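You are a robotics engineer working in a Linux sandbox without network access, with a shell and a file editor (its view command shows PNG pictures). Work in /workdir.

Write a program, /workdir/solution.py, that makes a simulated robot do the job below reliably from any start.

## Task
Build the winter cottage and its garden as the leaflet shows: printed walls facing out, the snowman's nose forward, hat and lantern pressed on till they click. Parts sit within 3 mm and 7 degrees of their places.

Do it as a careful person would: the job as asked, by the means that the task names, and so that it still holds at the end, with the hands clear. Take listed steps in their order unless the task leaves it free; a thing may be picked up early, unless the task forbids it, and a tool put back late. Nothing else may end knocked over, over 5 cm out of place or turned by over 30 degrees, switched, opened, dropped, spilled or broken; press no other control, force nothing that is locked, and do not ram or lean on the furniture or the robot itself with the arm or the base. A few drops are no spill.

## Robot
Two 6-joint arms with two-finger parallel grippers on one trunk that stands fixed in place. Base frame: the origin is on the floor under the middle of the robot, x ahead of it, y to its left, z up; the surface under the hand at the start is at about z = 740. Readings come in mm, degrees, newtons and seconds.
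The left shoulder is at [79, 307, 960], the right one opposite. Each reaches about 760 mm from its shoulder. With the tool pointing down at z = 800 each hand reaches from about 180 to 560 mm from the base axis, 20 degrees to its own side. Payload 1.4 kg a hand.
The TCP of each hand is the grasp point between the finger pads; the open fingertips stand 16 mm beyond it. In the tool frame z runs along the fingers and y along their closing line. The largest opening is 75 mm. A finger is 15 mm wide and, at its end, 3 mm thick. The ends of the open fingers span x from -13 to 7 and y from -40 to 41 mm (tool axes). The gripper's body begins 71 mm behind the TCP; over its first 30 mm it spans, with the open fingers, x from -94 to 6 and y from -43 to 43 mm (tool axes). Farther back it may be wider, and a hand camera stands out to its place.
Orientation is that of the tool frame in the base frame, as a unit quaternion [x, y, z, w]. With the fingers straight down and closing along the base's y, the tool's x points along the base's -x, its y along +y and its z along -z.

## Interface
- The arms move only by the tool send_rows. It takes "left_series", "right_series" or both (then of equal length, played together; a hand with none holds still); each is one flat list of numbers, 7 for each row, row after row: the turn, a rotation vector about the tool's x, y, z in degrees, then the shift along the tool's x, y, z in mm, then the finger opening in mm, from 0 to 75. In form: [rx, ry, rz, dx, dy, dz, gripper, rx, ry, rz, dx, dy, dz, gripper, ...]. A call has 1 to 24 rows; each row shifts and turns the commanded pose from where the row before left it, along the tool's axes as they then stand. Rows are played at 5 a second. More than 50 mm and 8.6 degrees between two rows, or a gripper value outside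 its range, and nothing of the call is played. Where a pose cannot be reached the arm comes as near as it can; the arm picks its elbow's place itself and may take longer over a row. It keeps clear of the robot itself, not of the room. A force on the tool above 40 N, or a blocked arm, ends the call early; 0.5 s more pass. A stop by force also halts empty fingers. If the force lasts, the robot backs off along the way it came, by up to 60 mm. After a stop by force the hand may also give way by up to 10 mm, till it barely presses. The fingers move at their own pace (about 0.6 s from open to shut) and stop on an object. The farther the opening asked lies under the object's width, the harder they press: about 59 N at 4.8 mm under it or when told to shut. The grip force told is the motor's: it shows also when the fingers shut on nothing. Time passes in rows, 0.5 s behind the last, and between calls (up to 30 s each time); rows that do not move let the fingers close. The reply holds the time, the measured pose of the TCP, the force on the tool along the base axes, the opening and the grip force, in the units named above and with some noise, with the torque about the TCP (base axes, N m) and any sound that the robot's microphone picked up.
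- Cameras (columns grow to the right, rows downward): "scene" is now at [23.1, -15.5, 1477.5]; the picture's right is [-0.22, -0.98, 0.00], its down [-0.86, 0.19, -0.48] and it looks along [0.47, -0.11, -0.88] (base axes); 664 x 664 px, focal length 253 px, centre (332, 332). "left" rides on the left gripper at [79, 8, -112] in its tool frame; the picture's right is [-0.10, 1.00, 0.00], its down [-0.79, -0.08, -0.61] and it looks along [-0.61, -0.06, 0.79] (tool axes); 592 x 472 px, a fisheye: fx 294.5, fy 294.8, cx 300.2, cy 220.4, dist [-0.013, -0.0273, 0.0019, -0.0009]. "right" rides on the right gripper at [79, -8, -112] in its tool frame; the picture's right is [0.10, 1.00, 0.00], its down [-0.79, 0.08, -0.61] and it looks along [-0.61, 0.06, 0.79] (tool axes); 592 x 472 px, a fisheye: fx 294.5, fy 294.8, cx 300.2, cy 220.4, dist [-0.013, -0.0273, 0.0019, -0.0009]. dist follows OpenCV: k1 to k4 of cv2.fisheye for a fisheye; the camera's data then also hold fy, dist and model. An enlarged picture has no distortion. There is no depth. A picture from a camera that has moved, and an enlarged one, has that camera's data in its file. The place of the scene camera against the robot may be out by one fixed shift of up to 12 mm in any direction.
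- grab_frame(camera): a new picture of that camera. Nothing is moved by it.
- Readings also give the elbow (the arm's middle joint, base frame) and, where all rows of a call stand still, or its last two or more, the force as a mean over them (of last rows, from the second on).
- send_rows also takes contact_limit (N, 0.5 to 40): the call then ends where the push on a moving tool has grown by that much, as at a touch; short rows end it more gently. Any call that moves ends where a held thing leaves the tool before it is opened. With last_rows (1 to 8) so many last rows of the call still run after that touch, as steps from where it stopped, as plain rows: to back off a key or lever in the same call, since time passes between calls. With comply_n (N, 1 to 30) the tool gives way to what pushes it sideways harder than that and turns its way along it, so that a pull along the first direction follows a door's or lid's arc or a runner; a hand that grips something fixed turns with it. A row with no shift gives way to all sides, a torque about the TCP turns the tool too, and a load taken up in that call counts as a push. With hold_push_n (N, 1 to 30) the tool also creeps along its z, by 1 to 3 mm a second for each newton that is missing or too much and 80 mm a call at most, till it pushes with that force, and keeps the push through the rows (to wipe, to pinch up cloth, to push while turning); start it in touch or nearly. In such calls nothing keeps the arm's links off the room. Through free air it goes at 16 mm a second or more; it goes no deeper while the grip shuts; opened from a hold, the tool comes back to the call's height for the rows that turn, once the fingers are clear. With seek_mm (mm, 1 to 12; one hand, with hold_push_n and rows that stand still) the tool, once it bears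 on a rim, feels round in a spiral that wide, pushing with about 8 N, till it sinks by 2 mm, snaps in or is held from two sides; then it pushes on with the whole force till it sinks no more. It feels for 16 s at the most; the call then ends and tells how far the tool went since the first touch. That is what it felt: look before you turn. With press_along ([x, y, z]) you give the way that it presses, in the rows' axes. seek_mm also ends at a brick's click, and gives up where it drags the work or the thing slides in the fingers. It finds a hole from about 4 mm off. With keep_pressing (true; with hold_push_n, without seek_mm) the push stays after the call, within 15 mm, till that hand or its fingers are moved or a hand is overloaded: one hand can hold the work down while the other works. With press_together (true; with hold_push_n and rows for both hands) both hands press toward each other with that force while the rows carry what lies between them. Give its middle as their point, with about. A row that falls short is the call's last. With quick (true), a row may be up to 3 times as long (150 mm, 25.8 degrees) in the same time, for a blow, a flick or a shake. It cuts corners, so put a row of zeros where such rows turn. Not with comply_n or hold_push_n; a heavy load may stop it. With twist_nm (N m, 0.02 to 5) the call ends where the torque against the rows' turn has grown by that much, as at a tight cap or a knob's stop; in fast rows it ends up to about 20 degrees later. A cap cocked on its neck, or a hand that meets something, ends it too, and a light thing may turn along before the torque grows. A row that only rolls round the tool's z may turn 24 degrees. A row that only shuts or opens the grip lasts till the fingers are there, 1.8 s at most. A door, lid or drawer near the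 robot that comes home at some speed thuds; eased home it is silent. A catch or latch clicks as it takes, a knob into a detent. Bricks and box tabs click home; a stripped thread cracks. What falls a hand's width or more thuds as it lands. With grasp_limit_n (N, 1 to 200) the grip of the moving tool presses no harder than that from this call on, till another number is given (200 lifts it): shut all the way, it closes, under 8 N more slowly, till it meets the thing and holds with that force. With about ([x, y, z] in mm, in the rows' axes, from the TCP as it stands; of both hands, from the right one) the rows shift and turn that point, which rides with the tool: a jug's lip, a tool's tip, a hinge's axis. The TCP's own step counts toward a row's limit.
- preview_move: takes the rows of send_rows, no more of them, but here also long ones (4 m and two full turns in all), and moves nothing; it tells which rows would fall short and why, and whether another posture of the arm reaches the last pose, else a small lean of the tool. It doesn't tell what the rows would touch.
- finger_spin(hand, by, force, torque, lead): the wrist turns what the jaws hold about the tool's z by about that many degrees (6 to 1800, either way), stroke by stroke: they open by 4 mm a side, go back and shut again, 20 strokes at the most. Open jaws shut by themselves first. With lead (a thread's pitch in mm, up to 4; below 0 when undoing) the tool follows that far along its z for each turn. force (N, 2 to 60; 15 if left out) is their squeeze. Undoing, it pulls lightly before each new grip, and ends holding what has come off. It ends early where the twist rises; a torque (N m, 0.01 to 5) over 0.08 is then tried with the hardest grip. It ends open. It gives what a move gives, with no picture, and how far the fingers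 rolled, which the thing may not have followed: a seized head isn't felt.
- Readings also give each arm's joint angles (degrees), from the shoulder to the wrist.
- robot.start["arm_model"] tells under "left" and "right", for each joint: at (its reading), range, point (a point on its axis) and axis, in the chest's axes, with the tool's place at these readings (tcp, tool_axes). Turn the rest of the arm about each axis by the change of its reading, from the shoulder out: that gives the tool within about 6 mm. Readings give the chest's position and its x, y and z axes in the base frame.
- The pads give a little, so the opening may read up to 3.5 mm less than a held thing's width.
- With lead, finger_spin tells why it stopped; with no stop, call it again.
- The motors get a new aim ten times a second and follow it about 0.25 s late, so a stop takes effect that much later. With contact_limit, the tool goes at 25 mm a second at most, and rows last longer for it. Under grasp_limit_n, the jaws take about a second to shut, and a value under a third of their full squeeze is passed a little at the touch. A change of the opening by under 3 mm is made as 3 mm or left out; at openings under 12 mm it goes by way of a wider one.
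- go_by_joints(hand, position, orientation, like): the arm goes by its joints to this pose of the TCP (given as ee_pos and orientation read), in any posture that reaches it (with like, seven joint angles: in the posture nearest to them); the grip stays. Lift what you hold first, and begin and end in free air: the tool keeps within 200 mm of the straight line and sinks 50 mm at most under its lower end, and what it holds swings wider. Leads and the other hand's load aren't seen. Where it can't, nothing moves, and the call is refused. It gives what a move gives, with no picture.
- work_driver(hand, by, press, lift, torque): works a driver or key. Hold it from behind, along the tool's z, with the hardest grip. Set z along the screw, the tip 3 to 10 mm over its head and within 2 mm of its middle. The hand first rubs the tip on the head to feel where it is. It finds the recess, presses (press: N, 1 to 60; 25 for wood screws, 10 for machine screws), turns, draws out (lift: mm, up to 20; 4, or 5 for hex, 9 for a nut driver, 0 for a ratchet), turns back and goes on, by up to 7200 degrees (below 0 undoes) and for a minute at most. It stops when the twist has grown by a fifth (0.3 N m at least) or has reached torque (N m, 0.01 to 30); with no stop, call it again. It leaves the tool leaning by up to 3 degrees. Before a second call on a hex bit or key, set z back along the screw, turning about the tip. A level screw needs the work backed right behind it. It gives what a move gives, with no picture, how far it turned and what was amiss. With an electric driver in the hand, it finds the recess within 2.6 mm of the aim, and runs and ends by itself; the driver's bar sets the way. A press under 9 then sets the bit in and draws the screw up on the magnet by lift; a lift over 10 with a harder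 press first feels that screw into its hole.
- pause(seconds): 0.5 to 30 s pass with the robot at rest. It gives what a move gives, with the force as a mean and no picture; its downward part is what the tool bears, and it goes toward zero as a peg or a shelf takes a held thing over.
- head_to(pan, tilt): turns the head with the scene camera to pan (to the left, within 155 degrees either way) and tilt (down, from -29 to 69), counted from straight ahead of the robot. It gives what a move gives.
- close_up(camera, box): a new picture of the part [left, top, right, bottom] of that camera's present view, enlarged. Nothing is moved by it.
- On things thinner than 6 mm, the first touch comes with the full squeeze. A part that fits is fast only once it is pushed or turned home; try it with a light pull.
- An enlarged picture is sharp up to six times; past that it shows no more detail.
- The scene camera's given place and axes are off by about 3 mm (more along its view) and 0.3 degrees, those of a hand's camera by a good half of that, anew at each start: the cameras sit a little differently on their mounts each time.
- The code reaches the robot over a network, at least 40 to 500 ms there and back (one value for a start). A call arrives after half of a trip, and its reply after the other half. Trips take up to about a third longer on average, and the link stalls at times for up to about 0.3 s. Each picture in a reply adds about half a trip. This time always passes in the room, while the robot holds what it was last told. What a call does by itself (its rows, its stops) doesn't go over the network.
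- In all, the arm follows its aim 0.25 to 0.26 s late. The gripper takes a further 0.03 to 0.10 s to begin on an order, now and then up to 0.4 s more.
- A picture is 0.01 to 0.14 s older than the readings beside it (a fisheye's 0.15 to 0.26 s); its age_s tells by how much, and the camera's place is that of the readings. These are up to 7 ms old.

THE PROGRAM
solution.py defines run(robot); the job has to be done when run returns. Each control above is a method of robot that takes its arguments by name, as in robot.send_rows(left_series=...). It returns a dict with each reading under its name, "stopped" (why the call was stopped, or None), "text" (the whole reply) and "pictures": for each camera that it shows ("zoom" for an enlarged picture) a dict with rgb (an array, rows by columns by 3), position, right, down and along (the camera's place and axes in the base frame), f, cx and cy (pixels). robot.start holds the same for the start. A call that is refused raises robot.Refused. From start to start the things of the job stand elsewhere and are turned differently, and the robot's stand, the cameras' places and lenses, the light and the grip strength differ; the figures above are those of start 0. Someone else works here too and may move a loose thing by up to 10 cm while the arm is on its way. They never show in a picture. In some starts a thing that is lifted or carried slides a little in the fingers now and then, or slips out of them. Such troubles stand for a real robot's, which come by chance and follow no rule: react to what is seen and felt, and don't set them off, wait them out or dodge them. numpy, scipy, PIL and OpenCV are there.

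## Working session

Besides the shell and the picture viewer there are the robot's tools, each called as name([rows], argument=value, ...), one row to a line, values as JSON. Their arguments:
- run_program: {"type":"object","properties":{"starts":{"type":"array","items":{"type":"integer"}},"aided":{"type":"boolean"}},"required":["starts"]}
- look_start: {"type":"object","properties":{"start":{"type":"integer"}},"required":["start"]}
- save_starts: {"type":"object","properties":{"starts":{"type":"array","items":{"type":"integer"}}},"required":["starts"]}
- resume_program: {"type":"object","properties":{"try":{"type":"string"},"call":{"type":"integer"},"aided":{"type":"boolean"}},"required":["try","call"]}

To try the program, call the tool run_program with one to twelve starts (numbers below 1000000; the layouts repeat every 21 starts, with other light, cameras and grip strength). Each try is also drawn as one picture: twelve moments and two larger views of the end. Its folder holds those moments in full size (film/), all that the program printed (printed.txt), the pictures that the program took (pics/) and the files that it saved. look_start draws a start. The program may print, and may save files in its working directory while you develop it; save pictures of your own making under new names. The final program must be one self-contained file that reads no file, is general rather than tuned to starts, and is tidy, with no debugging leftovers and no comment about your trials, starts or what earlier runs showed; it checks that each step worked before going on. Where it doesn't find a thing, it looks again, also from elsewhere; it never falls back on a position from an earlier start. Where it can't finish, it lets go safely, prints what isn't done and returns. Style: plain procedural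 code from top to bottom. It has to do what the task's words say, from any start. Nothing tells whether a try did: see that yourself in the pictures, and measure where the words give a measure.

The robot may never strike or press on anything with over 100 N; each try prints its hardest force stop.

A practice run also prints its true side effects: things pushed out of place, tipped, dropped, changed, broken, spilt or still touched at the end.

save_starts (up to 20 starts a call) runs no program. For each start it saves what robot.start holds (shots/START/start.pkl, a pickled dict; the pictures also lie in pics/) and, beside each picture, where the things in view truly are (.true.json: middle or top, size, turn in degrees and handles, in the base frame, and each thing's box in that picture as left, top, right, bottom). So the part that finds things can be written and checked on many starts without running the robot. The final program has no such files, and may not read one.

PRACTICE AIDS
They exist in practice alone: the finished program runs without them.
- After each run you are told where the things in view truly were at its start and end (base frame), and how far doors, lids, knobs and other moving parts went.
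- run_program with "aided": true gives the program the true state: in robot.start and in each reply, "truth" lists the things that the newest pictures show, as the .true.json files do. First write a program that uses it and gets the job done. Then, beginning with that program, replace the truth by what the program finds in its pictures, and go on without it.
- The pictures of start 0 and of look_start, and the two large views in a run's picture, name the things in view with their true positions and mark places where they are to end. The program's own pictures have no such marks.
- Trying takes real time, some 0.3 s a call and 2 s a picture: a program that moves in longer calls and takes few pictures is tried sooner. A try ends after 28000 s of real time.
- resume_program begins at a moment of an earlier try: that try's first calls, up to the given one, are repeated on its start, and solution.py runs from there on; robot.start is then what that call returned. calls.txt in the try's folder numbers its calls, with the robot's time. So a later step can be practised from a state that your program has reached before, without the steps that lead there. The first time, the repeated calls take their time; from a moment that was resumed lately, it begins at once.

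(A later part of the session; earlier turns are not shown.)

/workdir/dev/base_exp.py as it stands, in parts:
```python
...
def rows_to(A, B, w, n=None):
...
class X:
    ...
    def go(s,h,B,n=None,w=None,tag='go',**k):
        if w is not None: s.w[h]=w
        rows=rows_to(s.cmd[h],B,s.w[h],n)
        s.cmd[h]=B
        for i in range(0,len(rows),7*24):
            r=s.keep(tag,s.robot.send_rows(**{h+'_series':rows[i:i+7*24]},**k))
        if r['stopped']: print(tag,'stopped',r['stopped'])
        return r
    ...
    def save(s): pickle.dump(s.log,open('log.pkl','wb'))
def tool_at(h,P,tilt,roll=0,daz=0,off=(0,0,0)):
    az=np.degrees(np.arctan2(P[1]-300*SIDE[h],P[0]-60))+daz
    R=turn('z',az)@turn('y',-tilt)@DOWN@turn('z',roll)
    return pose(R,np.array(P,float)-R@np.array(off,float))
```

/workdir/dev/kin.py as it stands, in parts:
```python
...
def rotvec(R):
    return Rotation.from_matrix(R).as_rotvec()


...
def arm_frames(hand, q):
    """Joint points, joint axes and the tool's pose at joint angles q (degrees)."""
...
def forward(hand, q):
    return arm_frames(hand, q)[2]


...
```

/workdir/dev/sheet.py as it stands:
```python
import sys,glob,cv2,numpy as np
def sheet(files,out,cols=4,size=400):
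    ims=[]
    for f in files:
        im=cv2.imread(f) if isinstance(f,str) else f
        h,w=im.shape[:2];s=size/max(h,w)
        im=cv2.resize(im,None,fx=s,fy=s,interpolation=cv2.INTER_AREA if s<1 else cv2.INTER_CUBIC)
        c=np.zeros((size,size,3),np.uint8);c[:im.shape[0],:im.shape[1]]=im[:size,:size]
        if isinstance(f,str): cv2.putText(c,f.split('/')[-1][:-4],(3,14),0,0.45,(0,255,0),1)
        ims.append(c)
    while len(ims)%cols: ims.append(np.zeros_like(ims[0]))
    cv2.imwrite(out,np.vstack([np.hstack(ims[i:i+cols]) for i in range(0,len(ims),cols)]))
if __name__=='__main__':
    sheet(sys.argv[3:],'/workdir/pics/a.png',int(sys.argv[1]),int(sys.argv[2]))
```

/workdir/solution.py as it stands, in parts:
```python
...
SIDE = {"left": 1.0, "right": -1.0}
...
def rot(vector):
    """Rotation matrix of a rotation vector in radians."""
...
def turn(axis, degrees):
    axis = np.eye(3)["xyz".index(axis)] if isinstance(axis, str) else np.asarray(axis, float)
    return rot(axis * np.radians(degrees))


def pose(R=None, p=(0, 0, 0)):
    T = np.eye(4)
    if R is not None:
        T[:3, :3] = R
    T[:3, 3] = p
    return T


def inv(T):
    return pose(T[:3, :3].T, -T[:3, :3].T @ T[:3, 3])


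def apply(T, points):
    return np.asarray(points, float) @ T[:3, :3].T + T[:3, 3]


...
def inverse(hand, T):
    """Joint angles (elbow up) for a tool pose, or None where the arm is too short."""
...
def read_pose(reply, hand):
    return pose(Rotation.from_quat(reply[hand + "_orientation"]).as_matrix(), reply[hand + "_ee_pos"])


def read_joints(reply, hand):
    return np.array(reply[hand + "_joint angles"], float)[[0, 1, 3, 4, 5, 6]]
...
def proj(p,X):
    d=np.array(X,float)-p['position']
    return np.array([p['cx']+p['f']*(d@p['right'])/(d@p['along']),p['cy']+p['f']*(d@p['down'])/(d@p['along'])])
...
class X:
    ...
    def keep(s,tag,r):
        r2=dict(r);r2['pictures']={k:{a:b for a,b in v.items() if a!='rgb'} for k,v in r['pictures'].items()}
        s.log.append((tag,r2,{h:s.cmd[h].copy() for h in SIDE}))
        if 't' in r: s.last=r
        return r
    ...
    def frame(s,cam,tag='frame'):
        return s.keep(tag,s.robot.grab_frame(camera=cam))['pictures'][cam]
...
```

View /workdir/pics/a.png

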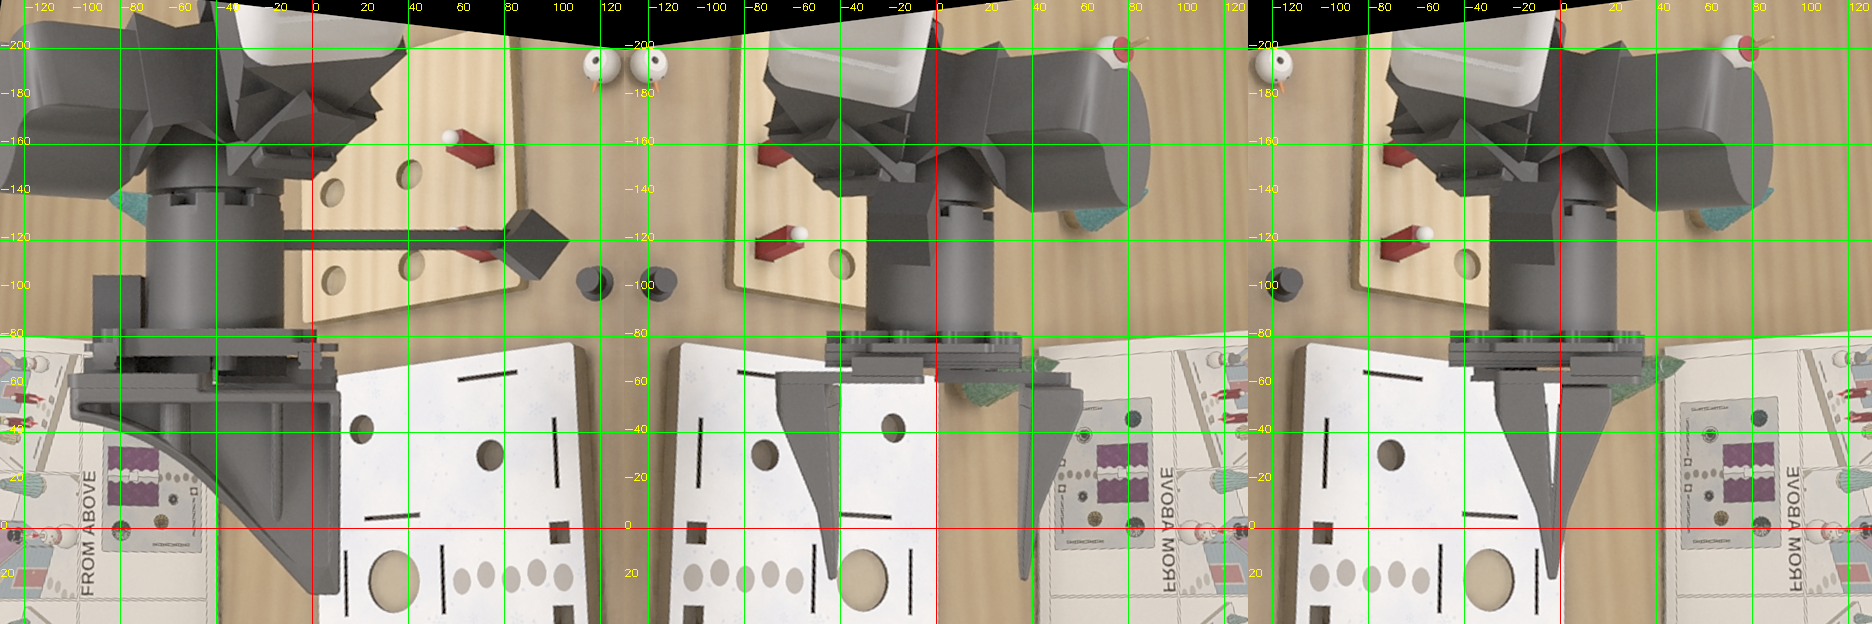

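```bash
cd /workdir
cd dev; cat > geo.py <<'EOF'


# ---------------------------------------------------------------- shapes

def solid(points):
    """A convex piece: its faces as half-spaces, and a sphere around it."""
    points = np.asarray(points, float)
    faces = np.unique(ConvexHull(points).equations.round(5), axis=0)
    centre = (points.min(0) + points.max(0)) / 2
    return {"normals": faces[:, :3], "offsets": faces[:, 3], "centre": centre, "corners": points,
            "radius": np.linalg.norm(points - centre, axis=1).max()}


def box(x0, x1, y0, y1, z0, z1):
    return np.array([[x, y, z] for x in (x0, x1) for y in (y0, y1) for z in (z0, z1)], float)


def ring(r, z, n=24, centre=(0, 0)):
    a = np.arange(n) * 2 * np.pi / n
    return np.stack([centre[0] + r * np.cos(a), centre[1] + r * np.sin(a), np.full(n, float(z))], 1)


def line_marks(a, b, step=2.0, bright=(0, 0, 0), trim=0.6):
    """Points along a straight edge, as rows of: point, tangent, way to the brighter side (zero if unknown)."""
    a, b = np.asarray(a, float), np.asarray(b, float)
    length = np.linalg.norm(b - a)
    n = max(2, int(round(length / step)))
    trim = min(trim, length / 4)
    t = (b - a) / length
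    points = a + np.outer(trim + (np.arange(n) + 0.5) / n * (length - 2 * trim), t)
    return np.hstack([points, np.tile(t, (n, 1)), np.tile(bright, (n, 1))])


def loop_marks(corners, step=2.0, bright=0):
    """Edges of a closed outline; for a level, counter-clockwise one, bright is +1 inside or -1 outside."""
    corners = np.asarray(corners, float)
    marks = []
    for a, b in zip(corners, np.roll(corners, -1, 0)):
        inward = np.cross([0, 0, 1], b - a) / np.linalg.norm(b - a)
        marks.append(line_marks(a, b, step, bright * inward))
    return np.vstack(marks)


def circle_marks(r, z, centre=(0, 0), step=2.0, bright=0):
    n = max(16, int(2 * np.pi * r / step))
    out = ring(1, 0, n)
    return np.hstack([ring(r, z, n, centre), np.cross([0, 0, 1], out), -bright * out])


def rectangle(cx, cy, lx, ly, z):
    return [(cx - lx / 2, cy - ly / 2, z), (cx + lx / 2, cy - ly / 2, z),
            (cx + lx / 2, cy + ly / 2, z), (cx - lx / 2, cy + ly / 2, z)]


def surface_points(corners, step):
    """Points with normals spread over the faces of a convex piece."""
    hull = ConvexHull(corners)
    rows = []
    for triangle, face in zip(hull.simplices, hull.equations):
        a, b, c = hull.points[triangle]
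        n = int(np.ceil(max(np.linalg.norm(b - a), np.linalg.norm(c - a), np.linalg.norm(c - b)) / step * 1.5))
        i, j = np.nonzero(np.add.outer(np.arange(n + 1), np.arange(n + 1)) <= n)
        points = a + np.outer(i / n, b - a) + np.outer(j / n, c - a)
        rows.append(np.hstack([points, np.tile(face[:3], (len(i), 1))]))
    rows = np.vstack(rows)
    return rows[np.unique(np.round(rows[:, :3] / step + 0.21), axis=0, return_index=True)[1]]


def shape(pieces, marks=(), contour=(), step=3.0):
    """pieces: (corners of a convex piece, its material); marks: edges; contour: profile of the round faces."""
    solids = [solid(corners) for corners, _ in pieces]
    skin, materials = [], []
    for corners, material in pieces:
        rows = surface_points(corners, step)
        rows = rows[distance_to(solids, rows[:, :3] + 0.4 * rows[:, 3:]) > 0]
        skin.append(rows)
        materials += [material] * len(rows)
    skin = np.vstack(skin)
    corners = np.vstack([c for c, _ in pieces])
    centre = (corners.min(0) + corners.max(0)) / 2
    return {"solids": solids, "marks": np.vstack(marks) if len(marks) else np.zeros((0, 9)),
            "contour": np.array(contour, float).reshape(-1, 4), "skin": skin, "materials": np.array(materials),
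            "corners": corners, "centre": centre, "radius": np.linalg.norm(corners - centre, axis=1).max()}


def turned_shape(sections, circles, pieces=(), marks=(), step=2.0):
    """A round part. sections: convex (radius, height) profiles with materials; circles: its sharp rims."""
    contour, pieces = [], list(pieces)
    for profile, material in sections:
        pieces.append((np.vstack([ring(r, z, 20) for r, z in profile]), material))
        for (r0, z0), (r1, z1) in zip(profile, profile[1:]):
            length = np.hypot(r1 - r0, z1 - z0)
            n = max(1, int(round(length / 1.2)))
            for t in (np.arange(n) + 0.5) / n:
                contour.append((r0 + t * (r1 - r0), z0 + t * (z1 - z0), (z1 - z0) / length, (r0 - r1) / length))
    marks = list(marks) + [circle_marks(r, z, step=1.4) for r, z in circles]
    return shape(pieces, marks, contour, step)


def distance_to(solids, points):
    """Distance of each point from the nearest piece (negative inside; never too large)."""
    best = np.full(len(points), np.inf)
    for piece in solids:
        best = np.minimum(best, (points @ piece["normals"].T + piece["offsets"]).max(1))
    return best


def hidden(solids, eye, points, grow):
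    """Which points are hidden from the eye by the pieces, these grown by so many mm."""
    out = np.zeros(len(points), bool)
    rays = points - eye
    squares = (rays * rays).sum(1)
    for piece in solids:
        t = np.clip(rays @ (piece["centre"] - eye) / squares, 0, 1)
        near = np.linalg.norm(eye + t[:, None] * rays - piece["centre"], axis=1) < piece["radius"] + abs(grow)
        near = np.nonzero(near & ~out)[0]
        if len(near) == 0:
            continue
        start = piece["normals"] @ eye + piece["offsets"] - grow
        slope = rays[near] @ piece["normals"].T
        slope[np.abs(slope) < 1e-9] = 1e-9
        t = -start / slope
        enter = np.where(slope < 0, t, 0).max(1)
        leave = np.where(slope > 0, t, 1).min(1)
        out[near] = np.maximum(enter, 0) < np.minimum(leave, 1)
    return out


def covered(screens, eye, points):
    """screens: (shape, pose, margin) of everything that may stand in the way."""
    out = np.zeros(len(points), bool)
    for form, T, margin in screens:
        back = inv(T)
        out |= hidden(form["solids"], apply(back, eye), apply(back, points), margin)
    return out


def visible_marks(form, T, eye, screens=()):
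    """The edges of a shape at pose T that the eye sees, in the base frame."""
    local = apply(inv(T), eye)
    marks = [form["marks"]]
    if len(form["contour"]):
        r, z, nr, nz = form["contour"].T
        c = (nr * r + nz * (z - local[2])) / np.maximum(nr * np.hypot(local[0], local[1]), 1e-9)
        ok = np.abs(c) < 0.98
        for sign in (-1, 1):
            a = np.arctan2(local[1], local[0]) + sign * np.arccos(c[ok])
            points = np.stack([r[ok] * np.cos(a), r[ok] * np.sin(a), z[ok]], 1)
            tangents = np.cross(np.stack([nr[ok] * np.cos(a), nr[ok] * np.sin(a), nz[ok]], 1), points - local)
            tangents /= np.linalg.norm(tangents, axis=1, keepdims=True)
            marks.append(np.hstack([points, tangents, 0 * points]))
    marks = np.vstack(marks)
    marks = marks[~hidden(form["solids"], local, marks[:, :3], -0.08)]
    marks = np.hstack([apply(T, marks[:, :3]), marks[:, 3:6] @ T[:3, :3].T, marks[:, 6:] @ T[:3, :3].T])
    return marks[~covered(screens, eye, marks[:, :3])]
EOF
cat > vis.py <<'EOF'


# ---------------------------------------------------------------- pictures

def make_view(picture):
    """A picture with its camera: T holds the camera's right, down, along and place."""
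    axes = np.array([picture["right"], picture["down"], picture["along"]], float).T
    rgb = np.asarray(picture["rgb"], np.float32)
    return {"T": pose(Rotation.from_matrix(axes).as_matrix(), picture["position"]), "rgb": rgb,
            "tone": np.log(cv2.GaussianBlur(rgb, (0, 0), 0.7) + 30), "f": picture["f"],
            "fy": picture.get("fy", picture["f"]), "cx": picture["cx"], "cy": picture["cy"],
            "dist": picture["dist"] if picture.get("model") == "fisheye" else None}


def project(view, points):
    x, y, z = np.moveaxis(apply(inv(view["T"]), points), -1, 0)
    if view["dist"] is None:
        scale = 1 / np.maximum(z, 1.0)
    else:
        r = np.maximum(np.hypot(x, y), 1e-9)
        t = np.minimum(np.arctan2(r, z), 1.5)
        k = view["dist"]
        scale = t * (1 + t * t * (k[0] + t * t * (k[1] + t * t * (k[2] + t * t * k[3])))) / r
    return np.stack([view["cx"] + view["f"] * x * scale, view["cy"] + view["fy"] * y * scale], -1) - PIXEL_CENTRE


def in_picture(view, uv, margin=3):
    height, width = view["rgb"].shape[:2]
    ok = (uv[..., 0] > margin) & (uv[..., 0] < width - 1 - margin) & (uv[..., 1] > margin)
    ok &= uv[..., 1] < height - 1 - margin
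    if view["dist"] is not None:
        ok &= np.hypot(uv[..., 0] - view["cx"], uv[..., 1] - view["cy"]) < 285
    return ok


def sample(image, uv):
    uv = np.asarray(uv, np.float32)
    return cv2.remap(image, uv[..., 0], uv[..., 1], cv2.INTER_LINEAR, borderMode=cv2.BORDER_REPLICATE)


def shifted(T, pivot, twist):
    """The pose T, shifted by twist[:3] and turned by twist[3:] about the pivot."""
    R = rot(twist[3:])
    return pose(R, pivot + twist[:3] - R @ pivot) @ T


def spread(shift, degrees, R=np.eye(3)):
    """Covariance of a pose that is unsure by these mm and degrees along the axes R."""
    cov = np.zeros((6, 6))
    cov[:3, :3] = R @ np.diag(np.broadcast_to(shift, 3) ** 2.0) @ R.T
    cov[3:, 3:] = R @ np.diag(np.radians(np.broadcast_to(degrees, 3)) ** 2) @ R.T
    return cov


def picture_edges(view, marks, pivot):
    """Where the edge points fall in the picture, their normals, and how they move with a twist about the pivot."""
    uv = project(view, marks[:, :3])
    flow = np.stack([project(view, marks[:, :3] + 0.1 * e) - uv for e in np.eye(3)], 2) * 10
    tangent = np.einsum("nij,nj->ni", flow, marks[:, 3:6])
    length = np.linalg.norm(tangent, axis=1)
    scale = np.linalg.norm(flow, axis=(1, 2)) / np.sqrt(2)
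    normal = np.stack([-tangent[:, 1], tangent[:, 0]], 1) / np.maximum(length, 1e-9)[:, None]
    side = np.sign(np.einsum("ni,nij,nj->n", normal, flow, marks[:, 6:]))
    normal[side < 0] *= -1
    motion = np.concatenate([flow, np.cross((marks[:, :3] - pivot)[:, None, :], flow)], 2)
    ok = in_picture(view, uv) & (length > 0.25 * scale)
    return {"uv": uv[ok], "normal": normal[ok], "signed": side[ok] != 0, "motion": motion[ok], "scale": scale[ok]}


def edge_maps(view, shrink):
    """Edge strength (0 to 1) across 8 directions, then of a rise in brightness along 16."""
    if shrink not in view:
        tone = cv2.resize(view["tone"], None, fx=1 / shrink, fy=1 / shrink, interpolation=cv2.INTER_AREA)
        gx, gy = (cv2.Sobel(tone, cv2.CV_32F, *d, scale=0.25) for d in ((1, 0), (0, 1)))
        xx, xy, yy, lx, ly = ((gx * gx).mean(2), (gx * gy).mean(2), (gy * gy).mean(2), gx.mean(2), gy.mean(2))
        maps = []
        for k in range(24):
            c, s = np.cos(k * np.pi / 8), np.sin(k * np.pi / 8)
            along = np.sqrt(np.abs(s * s * xx - 2 * c * s * xy + c * c * yy))
            if k < 8:
                e = np.maximum(np.sqrt(np.abs(c * c * xx + 2 * c * s * xy + s * s * yy)) - along, 0)
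                e = e * e / (e * e + 0.1 ** 2)
            else:
                e = np.maximum(-c * lx - s * ly - along, 0)
                e = e * e / (e * e + 0.25 ** 2)
            maps.append(cv2.GaussianBlur(e.astype(np.float32), (0, 0), 0.8))
        view[shrink] = np.array(maps)
    return view[shrink]


def coarse_search(views, edges, cov, rng):
    """The twist within the covariance that lays most edge points on edges of the pictures."""
    root = np.linalg.cholesky(cov + 1e-12 * np.eye(6))
    parts = []
    for view, e in zip(views, edges):
        if len(e["uv"]) < 5:
            continue
        keep = rng.permutation(len(e["uv"]))[:220]
        k = np.round(np.arctan2(e["normal"][keep, 1], e["normal"][keep, 0]) * 8 / np.pi).astype(int)
        motion = (e["motion"][keep] @ root).astype(np.float32)
        parts.append((view, e["uv"][keep].astype(np.float32), motion, np.where(e["signed"][keep], 8 + k % 16, k % 8),
                      np.sqrt((motion ** 2).sum((1, 2)).mean())))
    if not parts:
        return np.zeros(6)
    width, best = 1.0, np.zeros((1, 6))
    for count in (2500, 900, 600, 500, 400, 400):
        tries = best[rng.integers(len(best), size=count)] + width * rng.standard_normal((count, 6))
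        tries[:len(best)] = best
        score = -0.006 * (tries ** 2).sum(1)
        for view, uv, motion, channel, reach in parts:
            shrink = int(2 ** np.clip(np.round(np.log2(reach * width / 3.5 + 1e-6)), 0, 3))
            maps = edge_maps(view, shrink)
            at = (uv[:, :, None] + motion @ tries.T.astype(np.float32) + 0.5) / shrink
            u = np.clip(at[:, 0].astype(int), 0, maps.shape[2] - 1)
            v = np.clip(at[:, 1].astype(int), 0, maps.shape[1] - 1)
            score += maps[channel[:, None], v, u].sum(0) / sum(len(p[1]) for p in parts)
        best = tries[np.argsort(-score)[:max(4, count // 80)]]
        width *= 0.5 if width < 1 else 0.4
    return root @ best[0]


def nearest_edges(view, e, reach):
    """For each edge point, the distance along its normal to the best edge within reach, and that edge's strength."""
    steps = np.arange(-np.ceil(reach) - 1.5, np.ceil(reach) + 1.6, 0.5)
    along = e["normal"][:, ::-1] * [1, -1]
    line = e["uv"][:, None] + steps[None, :, None] * e["normal"][:, None]
    profile = sum(sample(view["rgb"], line + t * along[:, None]) for t in (-1, 0, 1)) / 3
    profile = gaussian_filter1d(profile, 1.2, axis=1, mode="nearest")
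    rise = (profile[:, 2:] - profile[:, :-2]) / (profile.mean(1, keepdims=True) + 30)
    strength = np.where(e["signed"][:, None], np.maximum(rise.mean(2), 0), np.sqrt((rise ** 2).mean(2)))
    steps = steps[1:-1]
    peak = (strength[:, 1:-1] >= strength[:, :-2]) & (strength[:, 1:-1] > strength[:, 2:])
    worth = peak * strength[:, 1:-1] / (strength[:, 1:-1] + 0.06) * np.exp(-0.5 * (steps[1:-1] / (0.8 * reach)) ** 2)
    k = worth.argmax(1) + 1
    a, b, c = (strength[np.arange(len(k)), k + d] for d in (-1, 0, 1))
    offset = steps[k] + 0.25 * (a - c) / np.minimum(a - 2 * b + c, -1e-9)
    return np.clip(offset, -reach - 1, reach + 1), np.where(worth.max(1) > 0, b, 0)


def fit(views, find_marks, T, pivot, cov, search=True):
    """Fits edges to pictures, starting at pose T with the covariance cov about the pivot.

    find_marks(view, T) gives the visible edge points. Returns the pose, its covariance and the share of points on edges.
    """
    pivot = np.asarray(pivot, float)
    twist = np.zeros(6)
    if search:
        edges = [picture_edges(view, find_marks(view, T), pivot) for view in views]
        twist = coarse_search(views, edges, cov, np.random.default_rng(0))
    prior = np.linalg.inv(cov + 1e-12 * np.eye(6))
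    for reach in (4, 3, 2.5, 2, 2):
        now = shifted(T, pivot, twist)
        rows, offsets, weights, units = [np.zeros((0, 6))], [[]], [[]], [[]]
        for view in views:
            e = picture_edges(view, find_marks(view, now), pivot + twist[:3])
            if len(e["uv"]) < 5:
                continue
            unit = max(1.0, 0.22 * np.median(e["scale"]))
            offset, strength = nearest_edges(view, e, reach * unit)
            rows.append(np.einsum("ni,nij->nj", e["normal"], e["motion"]) / unit)
            offsets.append(offset / unit)
            weights.append(strength ** 2 / (strength ** 2 + np.where(e["signed"], 0.05, 0.02) ** 2))
            units.append(np.full(len(offset), min(1.0, 150 / len(offset))))
        rows, offsets, weights, units = np.vstack(rows), np.hstack(offsets), np.hstack(weights), np.hstack(units)
        step = np.zeros(6)
        for _ in range(4):
            left = offsets - rows @ step
            w = units * weights / (1 + (left / (0.25 * reach)) ** 2) ** 2
            info = rows.T @ (w[:, None] * rows) + prior
            step = np.linalg.solve(info, rows.T @ (w * offsets) - prior @ twist)
        twist = twist + step
    share = float(np.mean(weights * (np.abs(offsets - rows @ step) < 1.0))) if len(rows) else 0.0
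    return {"T": shifted(T, pivot, twist), "cov": np.linalg.inv(info), "share": share, "count": len(rows),
            "twist": twist, "surprise": float(np.sqrt(twist @ prior @ twist))}
EOF
cat > head.py <<'EOF'
import cv2
import numpy as np
from scipy.ndimage import gaussian_filter1d
from scipy.spatial import ConvexHull
from scipy.spatial.transform import Rotation
PIXEL_CENTRE = 0.5
EOF
cat > shapes.py <<'EOF'


SLOTS = [(0, 0.5, 0), (0, 69.5, 0), (-38.5, 35, 90), (38.5, 35, 90), (-68, -76, 0), (68, -76, 0), (-117, -34, 90), (117, -34, 90)]
HOLES = [(-94, 56), (94, 56), (-78, -16), (-38, -38), (70, -34)]


def base_shape():
    marks = [loop_marks(rectangle(0, 0, 260, 180, 0), 6, 1), circle_marks(18.7, 0, (0, 35), 3, -1)]
    for x, y, angle in SLOTS:
        marks.append(loop_marks(rectangle(x, y, *((41, 3.6) if angle == 0 else (3.6, 41)), 0), 3, -1))
    marks += [circle_marks(9.5, 0, hole, 2.5, -1) for hole in HOLES]
    marks += [loop_marks(rectangle(x, -76, 13, 13, 0), 2.5, -1) for x in (-23, 23)]
    return shape([(box(-130, 130, -90, 90, -18, 0), "snow")], marks, step=7)


def finger_corners(sign, opening):
    rows = [(16, -3, 3), (-4, -22, 6), (-30, -46, 13)]
    tip = [(x, sign * (opening / 2 + y), z) for z, back, thick in rows for x in (back, 7) for y in (0, thick)]
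    root = [(x, sign * (opening / 2 + y), z) for z, back, thick in [(-30, -46, 13), (-52, -94, 23), (-70, -94, 23)] for x in (back, 7) for y in (0, thick)]
    return np.array(tip, float), np.array(root, float)


def hand_shape(hand, opening):
    pieces = [c for sign in (-1, 1) for c in finger_corners(sign, opening)]
    y = 8 * SIDE[hand]
    pieces += [box(-94, 6, -43, 43, -88, -66), np.vstack([ring(30, z, 8, (-44, 0)) for z in (-145, -88)]),
               box(-20, 72, y - 8, y + 8, -128, -117)]
    return {"solids": [solid(c) for c in pieces]}
EOF
cat > lib.py <<'EOF'
import json,glob,pickle,os
_d='/workdir/dev/'
for _f in ['head','kin','geo','vis','shapes']:
    exec(compile(open(_d+_f+'.py').read(),_d+_f+'.py','exec'))
np.set_printoptions(precision=2,suppress=True,linewidth=170)
def load(fn):
    p=json.load(open(fn.replace('.png','.json')))
    p['rgb']=cv2.imread(fn)[...,::-1].copy()
    return p
def draw(view,marks,S=2,col=(0,255,0),im=None):
    if im is None: im=cv2.resize(view['rgb'].astype(np.uint8)[...,::-1],None,fx=S,fy=S,interpolation=cv2.INTER_CUBIC)
    uv=(project(view,marks[:,:3])+0.5)*S-0.5
    for u,v in uv:
        if 0<=u<im.shape[1]-1 and 0<=v<im.shape[0]-1: im[int(v+.5),int(u+.5)]=col
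    return im
def runpics(run):
    """pair log entries with their picture files"""
    L=pickle.load(open(run+'/log.pkl','rb'))
    fs=[f for f in sorted(glob.glob(run+'/pics/*.png')) if not os.path.basename(f).startswith('000')]
    out=[];k=0;last=None
    for tag,r,c in L:
        if 'right_ee_pos' in r: last=r
        for cam in r['pictures']:
            while True:
                p=load(fs[k]);k+=1
                if np.allclose(p['position'],r['pictures'][cam]['position']) and fs[k-1].endswith(cam+'.png'): break
            out.append((tag,cam,p,last,c,fs[k-1]))
    return out
EOF
cat > /tmp/c.py <<'EOF'
import sys,time;sys.path.insert(0,'/workdir/dev')
from lib import *
from sheet import sheet
B=base_shape()
TB=pose(turn('z',-90),(470,-60,758))
ims=[];data=[]
for tag,cam,p,r,c,fn in runpics('/workdir/runs/006_start13'):
    if tag!='cal': continue
    t0=time.time()
    v=make_view(p);Tt=read_pose(r,cam)
    scr=[(hand_shape(cam,75),Tt,2)]
    fm=lambda view,T:visible_marks(B,T,view['T'][:3,3],scr)
    piv=Tt[:3,3]-180*Tt[:3,2]
    f=fit([v],fm,TB,piv,spread(6,3))
    f1=f
    if f['share']<0.7: f=fit([v],fm,f['T'],piv,spread(4,1.5))
    C=TB@inv(f['T'])@v['T'];Ttrue=C@inv(v['T'])@Tt
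    q=read_joints(r,cam)
    print(cam,'%.2f %.2f %d %.2fs'%(f1['share'],f['share'],f['count'],time.time()-t0),q.round(0),Ttrue[:3,3]-Tt[:3,3],inverse(cam,Ttrue)-inverse(cam,Tt),q-inverse(cam,c[cam]))
    data.append((cam,q,Tt,v['T'],C,f['cov'],f['share'],c[cam]))
    ims.append(draw(v,fm(v,f['T']),1))
pickle.dump(data,open('/tmp/cal.pkl','wb'))
sheet(ims[::4][:6],'/workdir/pics/a.png',3,592)
EOF
python3 /tmp/c.py
```

```text
right 0.87 0.87 510 0.29s [  32.   39.   74.   66.   89. -111.] [-3.03  0.04 -2.77] [-0.16 -0.89  1.98 -1.83 -1.21  2.23] [-0.26 -0.82  0.49  0.52 -0.28  0.59]
right 0.79 0.79 527 0.19s [ 21.  21. 114.  19.  79. -87.] [-2.18  3.4  -0.15] [ 0.14 -0.36  0.7  -1.03 -0.94  1.84] [ 0.44  0.82 -0.26  0.44  0.88 -0.22]
right 0.83 0.83 485 0.18s [ 39.  41.  72.  65.  89. -80.] [-2.56  1.71 -3.21] [-0.13 -0.54  1.45 -1.69 -1.25  2.1 ] [-0.17 -0.8   0.71 -0.38 -0.52 -0.49]
right 0.83 0.83 424 0.19s [22. 62. 35. 77. 90. 37.] [ 2.82  1.64 -1.78] [-0.25 -0.35  1.15 -1.43 -0.53  1.81] [ 0.34 -0.7  -0.18  0.35  0.13 -0.33]
right 0.77 0.77 414 0.19s [ 39.  26. 111.   7.  89. -30.] [-0.79  1.5   0.43] [-0.24 -0.22  0.35 -0.68 -0.78  1.95] [-0.3   0.95 -0.53  0.62  0.34  0.47]
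right 0.87 0.87 418 0.19s [22. 27. 98. 40. 93. 91.] [ 1.56 -0.62  0.71] [-0.48 -0.45  0.89 -1.05 -0.88  1.56] [ 0.35 -0.72  0.26 -0.29 -0.52 -0.49]
right 0.87 0.87 565 0.19s [22. 49. 56. 70. 91. 27.] [ 3.5   0.04 -1.63] [-0.45 -0.39  1.03 -1.51 -0.3   2.  ] [-0.18 -0.72  0.18  0.01  0.62  0.38]
right 0.81 0.81 325 0.18s [ 47.  31.  90.  45.  90. -80.] [-3.16  1.54 -2.53] [ 0.18  0.08  0.31 -0.54 -0.57  2.22] [-0.14  0.91 -0.09  0.08  0.55  0.32]
right 0.86 0.86 379 0.19s [ 40.  39.  72.  49.  88. -22.] [-0.87  3.76 -0.25] [-0.05 -0.16  0.4  -0.92 -0.89  1.85] [ 0.46 -0.46 -0.32  0.53  0.65 -0.6 ]
right 0.87 0.87 440 0.19s [26. 33. 90. 28. 88. -3.] [-0.34  3.72  0.75] [ 0.03 -0.43  0.83 -1.32 -0.6   1.96] [ 0.46  0.88 -0.56  0.46 -0.39 -0.61]
right 0.84 0.84 490 0.20s [ 35.  17. 120.  18. 102. 111.] [ 0.98 -2.8   0.39] [-0.73 -0.55  1.12 -1.1  -1.01  1.58] [-0.11  0.89 -0.55  0.43 -0.5  -0.39]
right 0.79 0.79 430 0.24s [ 31.  60.  36.  72.  87. -37.] [-0.69  4.   -2.39] [-0.04 -0.71  1.87 -1.96 -0.97  2.04] [ 0.43 -0.1  -0.74  0.39  0.55  0.29]
right 0.81 0.81 439 0.20s [21. 50. 62. 48. 80. -8.] [-0.29  2.78 -1.53] [ 0.07 -0.47  1.38 -1.65 -0.23  1.89] [ 0.42  1.39 -1.15  0.49  0.68 -0.38]
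right 0.89 0.89 541 0.20s [27. 40. 75. 63. 90. 40.] [ 3.24  0.75 -1.74] [-0.49 -0.21  0.77 -1.33 -0.57  1.92] [-0.18  1.31 -1.32  0.9  -0.56 -0.61]
left 0.94 0.94 583 0.21s [26. 27. 98. 26. 78. 17.] [-1.77  0.27  1.67] [ 0.71 -1.26  1.51 -1.27  1.49 -1.2 ] [ 0.18 -0.87 -0.57  0.92  0.96  0.68]
left 0.97 0.97 530 0.21s [  43.   54.   57.   56.   88. -106.] [ 1.6 -3.6  2.4] [ 0.46 -0.61  1.11 -1.7   1.05 -0.92] [-0.2  -1.06  0.78 -0.27 -0.47  0.26]
left 0.97 0.97 517 0.21s [ 48.  50.  66.  45. 108. -51.] [ 1.33 -1.66  2.35] [ 0.4  -0.33  0.65 -1.03  1.12 -1.22] [-0.28  1.23 -0.71  0.79 -0.49 -0.48]
left 0.96 0.96 519 0.18s [ 37.  36.  84.  40.  83. -36.] [ 1.23 -1.5   1.51] [ 0.66 -0.53  0.75 -1.08  1.43 -1.23] [ 0.27  0.98 -0.13  0.26  0.7  -0.59]
left 0.97 0.97 408 0.18s [ 38.  42.  78.  29.  66. -49.] [ 2.6  -0.02  0.97] [ 0.39 -0.74  1.37 -1.77  1.64 -1.21] [-0.2  -0.95 -0.18  0.58  0.62  0.46]
left 0.96 0.96 455 0.18s [ 30.  26. 116.   1.  83.  77.] [-5.54 -1.95  0.15] [ 1.02 -0.98  1.66 -1.6   1.27 -1.17] [ 0.18  1.13 -0.78  1.04 -0.61 -0.64]
left 0.97 0.97 427 0.18s [41. 47. 63. 40. 89.  8.] [-0.28  1.33 -0.01] [ 0.39 -1.2   2.36 -2.01  1.19 -1.35] [-0.33 -0.68  0.52 -0.61 -0.71  0.52]
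left 0.97 0.97 476 0.18s [ 51.  51.  51.  69.  90. -55.] [ 2.8  -3.38  0.58] [ 0.41 -0.12  0.34 -1.16  1.1  -0.95] [-0.16 -0.32 -1.17 -0.06 -0.5   0.64]
left 0.95 0.95 560 0.20s [ 43.  22. 109.  21. 103.  26.] [-3.69 -1.    1.15] [ 1.13 -0.88  1.34 -1.21  1.45 -1.18] [ 0.17  0.99 -0.22  0.53 -0.41 -0.58]
left 0.95 0.95 440 0.17s [ 36.  34.  94.  22. 101.  53.] [-4.68 -0.55  0.76] [ 0.98 -1.06  1.77 -1.37  1.58 -1.12] [ 0.24 -0.68  0.74  0.52  0.42 -0.4 ]
left 0.97 0.97 542 0.18s [ 48.  32. 107.   2.  97. -87.] [ 0.45 -1.7   5.41] [ 0.53 -0.45  0.45 -0.96  1.41 -1.28] [-0.14 -0.5  -0.6   0.52  0.73  0.15]
left 0.95 0.95 468 0.17s [ 39.  38.  85.  23.  83. -52.] [ 0.58 -0.95  3.54] [ 0.52 -0.84  1.26 -1.51  1.3  -1.39] [ 0.25 -0.82  0.74 -0.29  0.87 -0.52]
left 0.93 0.93 583 0.17s [ 26.  31. 102.  13.  70.   2.] [-1.33  0.23  0.32] [ 0.68 -1.01  1.54 -1.46  1.54 -1.41] [ 0.22  0.69 -0.75  0.7   0.74 -0.42]
left 0.96 0.96 434 0.16s [35. 44. 76. 37. 94. 85.] [-3.62 -0.56  0.11] [ 0.56 -1.01  1.83 -1.48  0.87 -1.02] [-0.24 -0.42  0.27 -0.25 -0.63 -0.45]
```

View /workdir/pics/a.png

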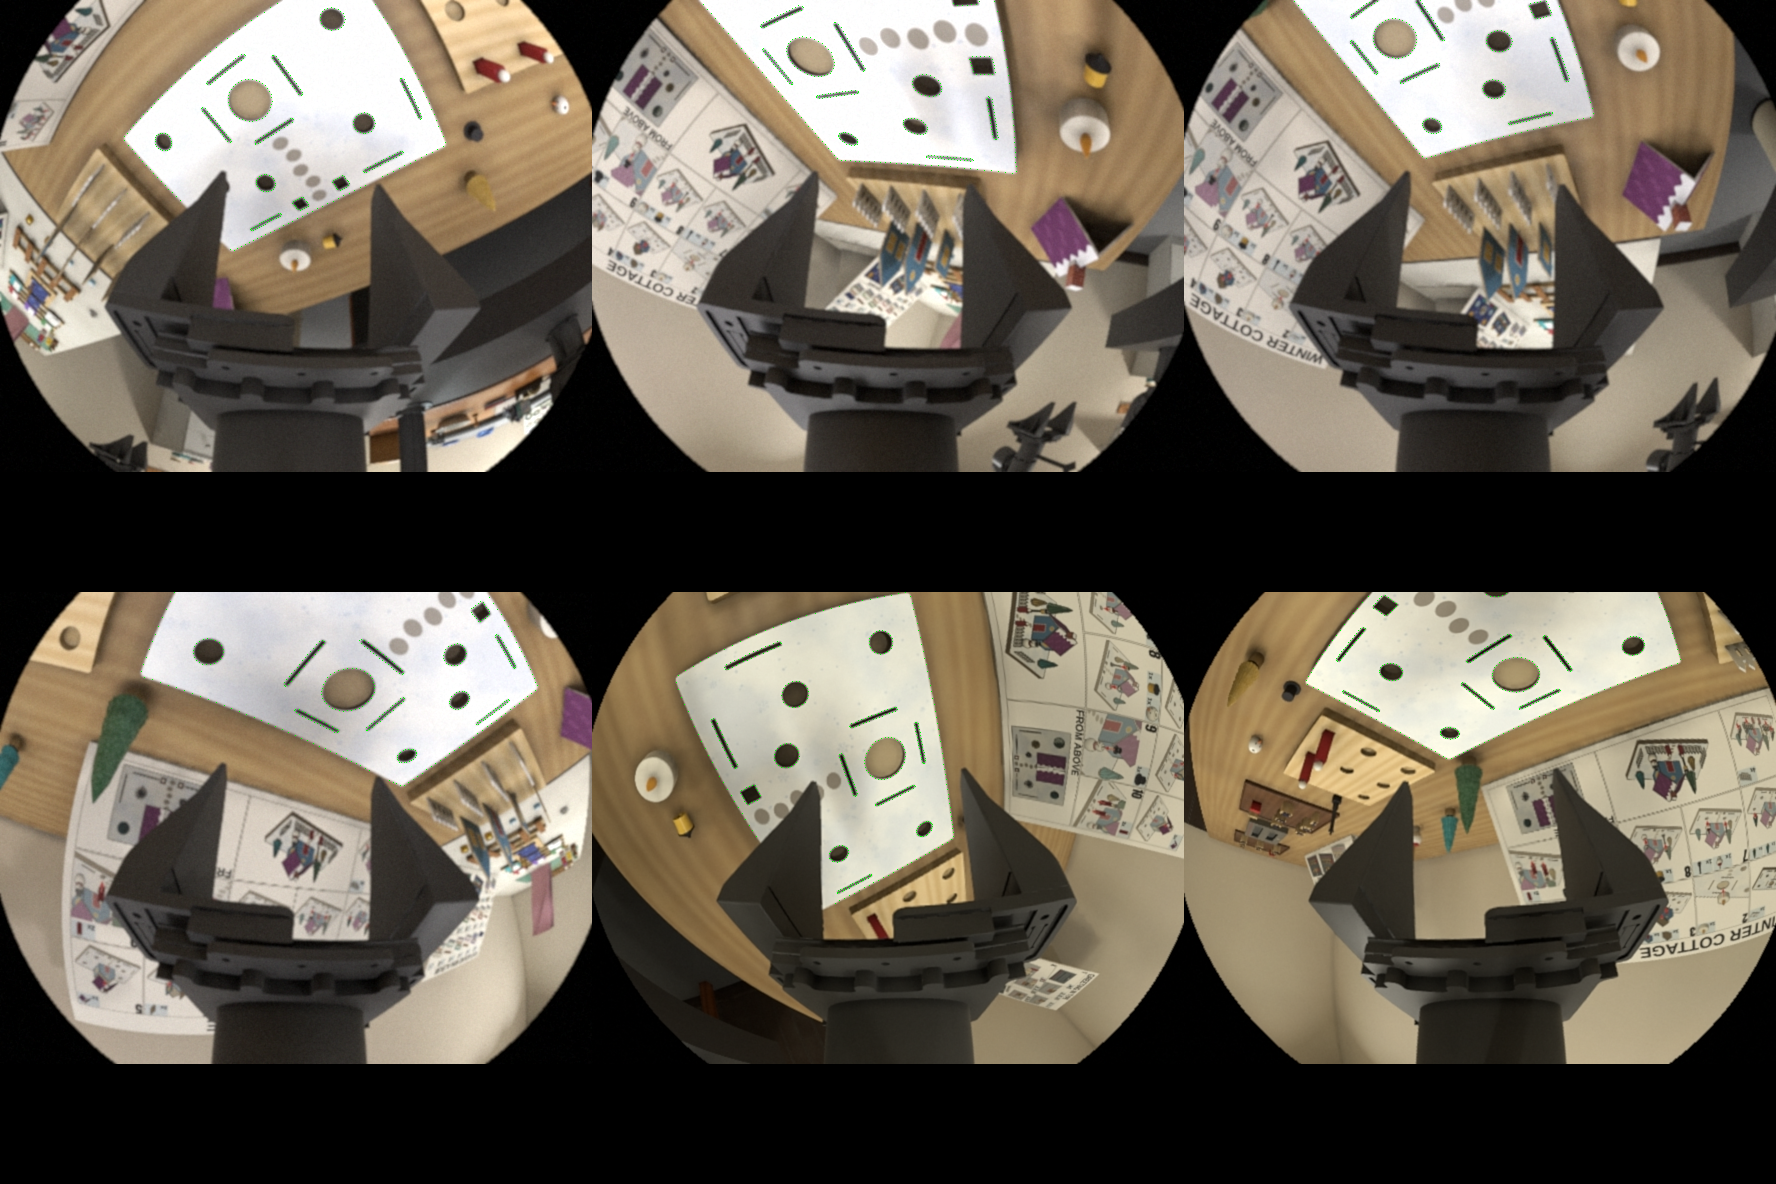

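```bash
cd /workdir; cat > /tmp/r.py <<'EOF'
import sys,time;sys.path.insert(0,'/workdir/dev')
from lib import *
from scipy.optimize import least_squares
data=pickle.load(open('/tmp/cal.pkl','rb'))
def grav(h,q):
    P,A,T=arm_frames(h,q)
    coms=[(P[1]+P[2])/2,(P[2]+P[3])/2,P[4],apply(T,(-30,0,-90))];m=[1.5,1.0,0.45,0.9];first=[1,2,3,5]
    tau=np.zeros(6)
    for c,mm,f in zip(coms,m,first):
        for j in range(f+1): tau[j]+=A[j]@np.cross((c-P[j])/1000,[0,0,-9.81*mm])
    return tau
def run(useg,useb,useroot=0):
    def res(x,show=False):
        out=[];E=[]
        Bc=pose(rot((0,0,x[2]/57.3)),(x[0],x[1],0));Bc=pose(None,(470,-60,758))@Bc@pose(None,(-470,60,-758))
        for cam,q,Tt,Cr,C,cov,sh,cm in data:
            y=x[3:33] if cam=='right' else x[33:]
            qq=inverse(cam,Tt)
            s=np.tanh((q-inverse(cam,cm))/0.3)
            q2=qq+y[:6]+useg*y[12:18]*grav(cam,qq)+useb*y[18:24]*s
            root=np.array([60,300*SIDE[cam],920.])
            Cm=shifted(forward(cam,q2),root,useroot*np.r_[y[24:27],y[27:30]/57.3])@inv(Tt)@Cr@pose(rot(y[9:12]/57.3),y[6:9])
            X=inv(Cr)@Tt
            D=inv(Cm@X)@Bc@C@X
            e=np.r_[D[:3,3],np.degrees(rotvec(D[:3,:3]))];E.append(e)
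            out+=list(e/[.3,.3,.3,.1,.1,.1])
        pr=np.r_[[3]*6,2,2,2,.2,.2,.2,[.5]*6,[.3]*6,3,3,3,1,1,1]
        out+=list(x/np.r_[.5,.5,.4,pr,pr])
        return np.array(E) if show else np.array(out)
    r=least_squares(res,np.zeros(63))
    E=res(r.x,True)
    print('grav',useg,'back',useb,'root',useroot,'rms R',E[:14].std(0),'L',E[14:].std(0));print(r.x[:3]);print(r.x[3:].reshape(2,-1))
run(0,0);run(1,0);run(1,1);run(1,1,1)
print(np.sqrt(np.diag(data[3][5]))*[1,1,1,57,57,57])
EOF
python3 /tmp/r.py
```

```text
grav 0 back 0 root 0 rms R [0.85 0.8  0.54 0.21 0.21 0.23] L [0.86 0.63 0.58 0.08 0.17 0.22]
[ 2.76  0.06 -0.66]
[[-0.33  0.1   0.23 -0.88 -0.68  2.39 -0.35  1.06  1.6  -0.2  -0.11 -0.07 -0.    0.    0.    0.   -0.   -0.    0.   -0.   -0.   -0.    0.    0.    0.    0.   -0.
  -0.    0.   -0.  ]
 [ 0.28  0.06  0.18 -1.2   0.68 -2.08  0.49  0.18 -2.38  0.18  0.11  0.07  0.    0.    0.    0.    0.    0.    0.    0.    0.    0.    0.    0.    0.    0.    0.
   0.    0.    0.  ]]
grav 1 back 0 root 0 rms R [0.77 0.71 0.48 0.21 0.21 0.23] L [0.82 0.61 0.39 0.07 0.15 0.22]
[ 2.06 -0.28 -0.63]
[[-0.33 -1.08  0.75 -0.75 -0.7   2.36 -0.38 -0.6   3.51 -0.23 -0.13 -0.08 -0.    0.07 -0.07  0.47 -0.   -0.63  0.    0.    0.    0.   -0.    0.   -0.   -0.   -0.
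  -0.   -0.    0.  ]
 [ 0.38 -1.17  1.65 -1.3   0.75 -1.97  0.59 -0.84 -1.45  0.2   0.12  0.07 -0.    0.09 -0.26  0.36  0.32  0.84  0.    0.    0.    0.    0.    0.    0.    0.    0.
   0.    0.    0.  ]]
grav 1 back 1 root 0 rms R [0.42 0.27 0.38 0.18 0.15 0.13] L [0.39 0.3  0.44 0.06 0.11 0.13]
[ 2.55 -0.05 -0.36]
[[-0.39 -0.73  0.4  -0.88 -0.75  2.09 -0.32  0.5   2.46 -0.24 -0.09 -0.05  0.    0.07 -0.02  0.32  0.62 -0.68  0.19  0.06  0.07  0.06  0.14  0.04  0.    0.   -0.
   0.    0.    0.  ]
 [ 0.42 -0.92  1.37 -1.3   0.92 -1.7   0.94 -0.29 -1.79  0.12  0.12  0.07  0.    0.08 -0.22  0.29  0.18  0.23  0.23  0.04  0.05  0.01  0.14  0.1   0.    0.    0.
   0.    0.    0.  ]]
grav 1 back 1 root 1 rms R [0.4  0.29 0.34 0.17 0.14 0.1 ] L [0.27 0.29 0.24 0.07 0.1  0.1 ]
[ 0.16  0.03 -0.26]
[[-0.42 -0.68  0.42 -0.83 -1.05  2.   -0.26  0.79  2.21 -0.24 -0.09 -0.06 -0.    0.07 -0.06  0.36  0.43 -0.56  0.2   0.07  0.07  0.06  0.12  0.02 -2.71 -0.13 -0.4
  -0.23 -0.15 -0.05]
 [ 0.18 -0.55  0.7  -1.03  0.41 -1.56  1.23 -0.07 -2.11  0.09  0.14  0.08 -0.    0.06 -0.11  0.25  0.15  0.29  0.23  0.05  0.06  0.04  0.15  0.08 -2.92 -1.04 -1.8
   0.27 -0.56 -0.02]]
[1.55 1.32 0.32 0.23 0.29 0.14]
```

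```bash
cd /workdir/dev; cat > e5.py <<'EOF'
def run(robot):
    x=X(robot)
    T0={'right':tool_at('right',(470,-130,830),15,40,0),'left':tool_at('left',(440,170,930),25,-30,0)}
    q={h:inverse(h,T0[h]) for h in SIDE}
    def send(path,tag):
        ser={}
        for h in SIDE:
            rows=[]
            for qq in path[h]:
                Q=forward(h,qq);rows+=rows_to(x.cmd[h],Q,75,1);x.cmd[h]=Q
            ser[h+'_series']=rows
        return x.keep(tag,robot.send_rows(**ser))
    for h in SIDE:
        U=T0[h].copy();U[2,3]=960
        x.go(h,U);x.go(h,T0[h])
    rng=np.random.default_rng(1)
    t0=time.time()
    for step,n in [(0.1,26),(0.25,12),(0.6,5)]:
        for sg in (1,-1):
            for i in range(n):
                for h in SIDE: q[h]=q[h]+sg*step*np.array([1,-1,1,-1,1,-1])
                send({h:[q[h]] for h in SIDE},'stair%g'%step)
                if step==0.25 and i%2==1: x.frame('right','pic')
    print(time.time()-t0,x.last['t'])
    q0={h:q[h].copy() for h in SIDE}
    for i in range(40):
        n=[1,4][i%2]
        path={}
        for h in SIDE:
            tg=q0[h]+rng.uniform(-1,1,6)*[1.2,1.8,1.8,1.5,1.5,1.5]
            path[h]=[q[h]+(tg-q[h])*(k+1)/n for k in range(n)];q[h]=tg
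        send(path,'rand%d'%n)
        if i%4==0:
            x.frame('right','pic')
        if i%8==0:
            x.keep('wait',robot.pause(seconds=1));x.frame('right','pic')
    print(time.time()-t0,x.last['t'])
    for i in range(12):
        path={}
        for h in SIDE:
            tg=q0[h]+rng.uniform(-1,1,6)*0.7
            amp=np.array([0.5,1.2,1.2,0.9,0.9,0.9])*1.3
            if i%2: path[h]=[tg+amp*(-1)**k*(1-k/10) for k in range(11)]
            else: path[h]=[tg+amp*(-1)**(k//2)*(1-(k//2)/7) for k in range(15)]
            q[h]=tg
        send(path,'dither%d'%(i%2))
    print(time.time()-t0,x.last['t'])
    x.save()
EOF
cat kin.py base_exp.py e5.py > ../solution.py
```

```text
(no output)
```

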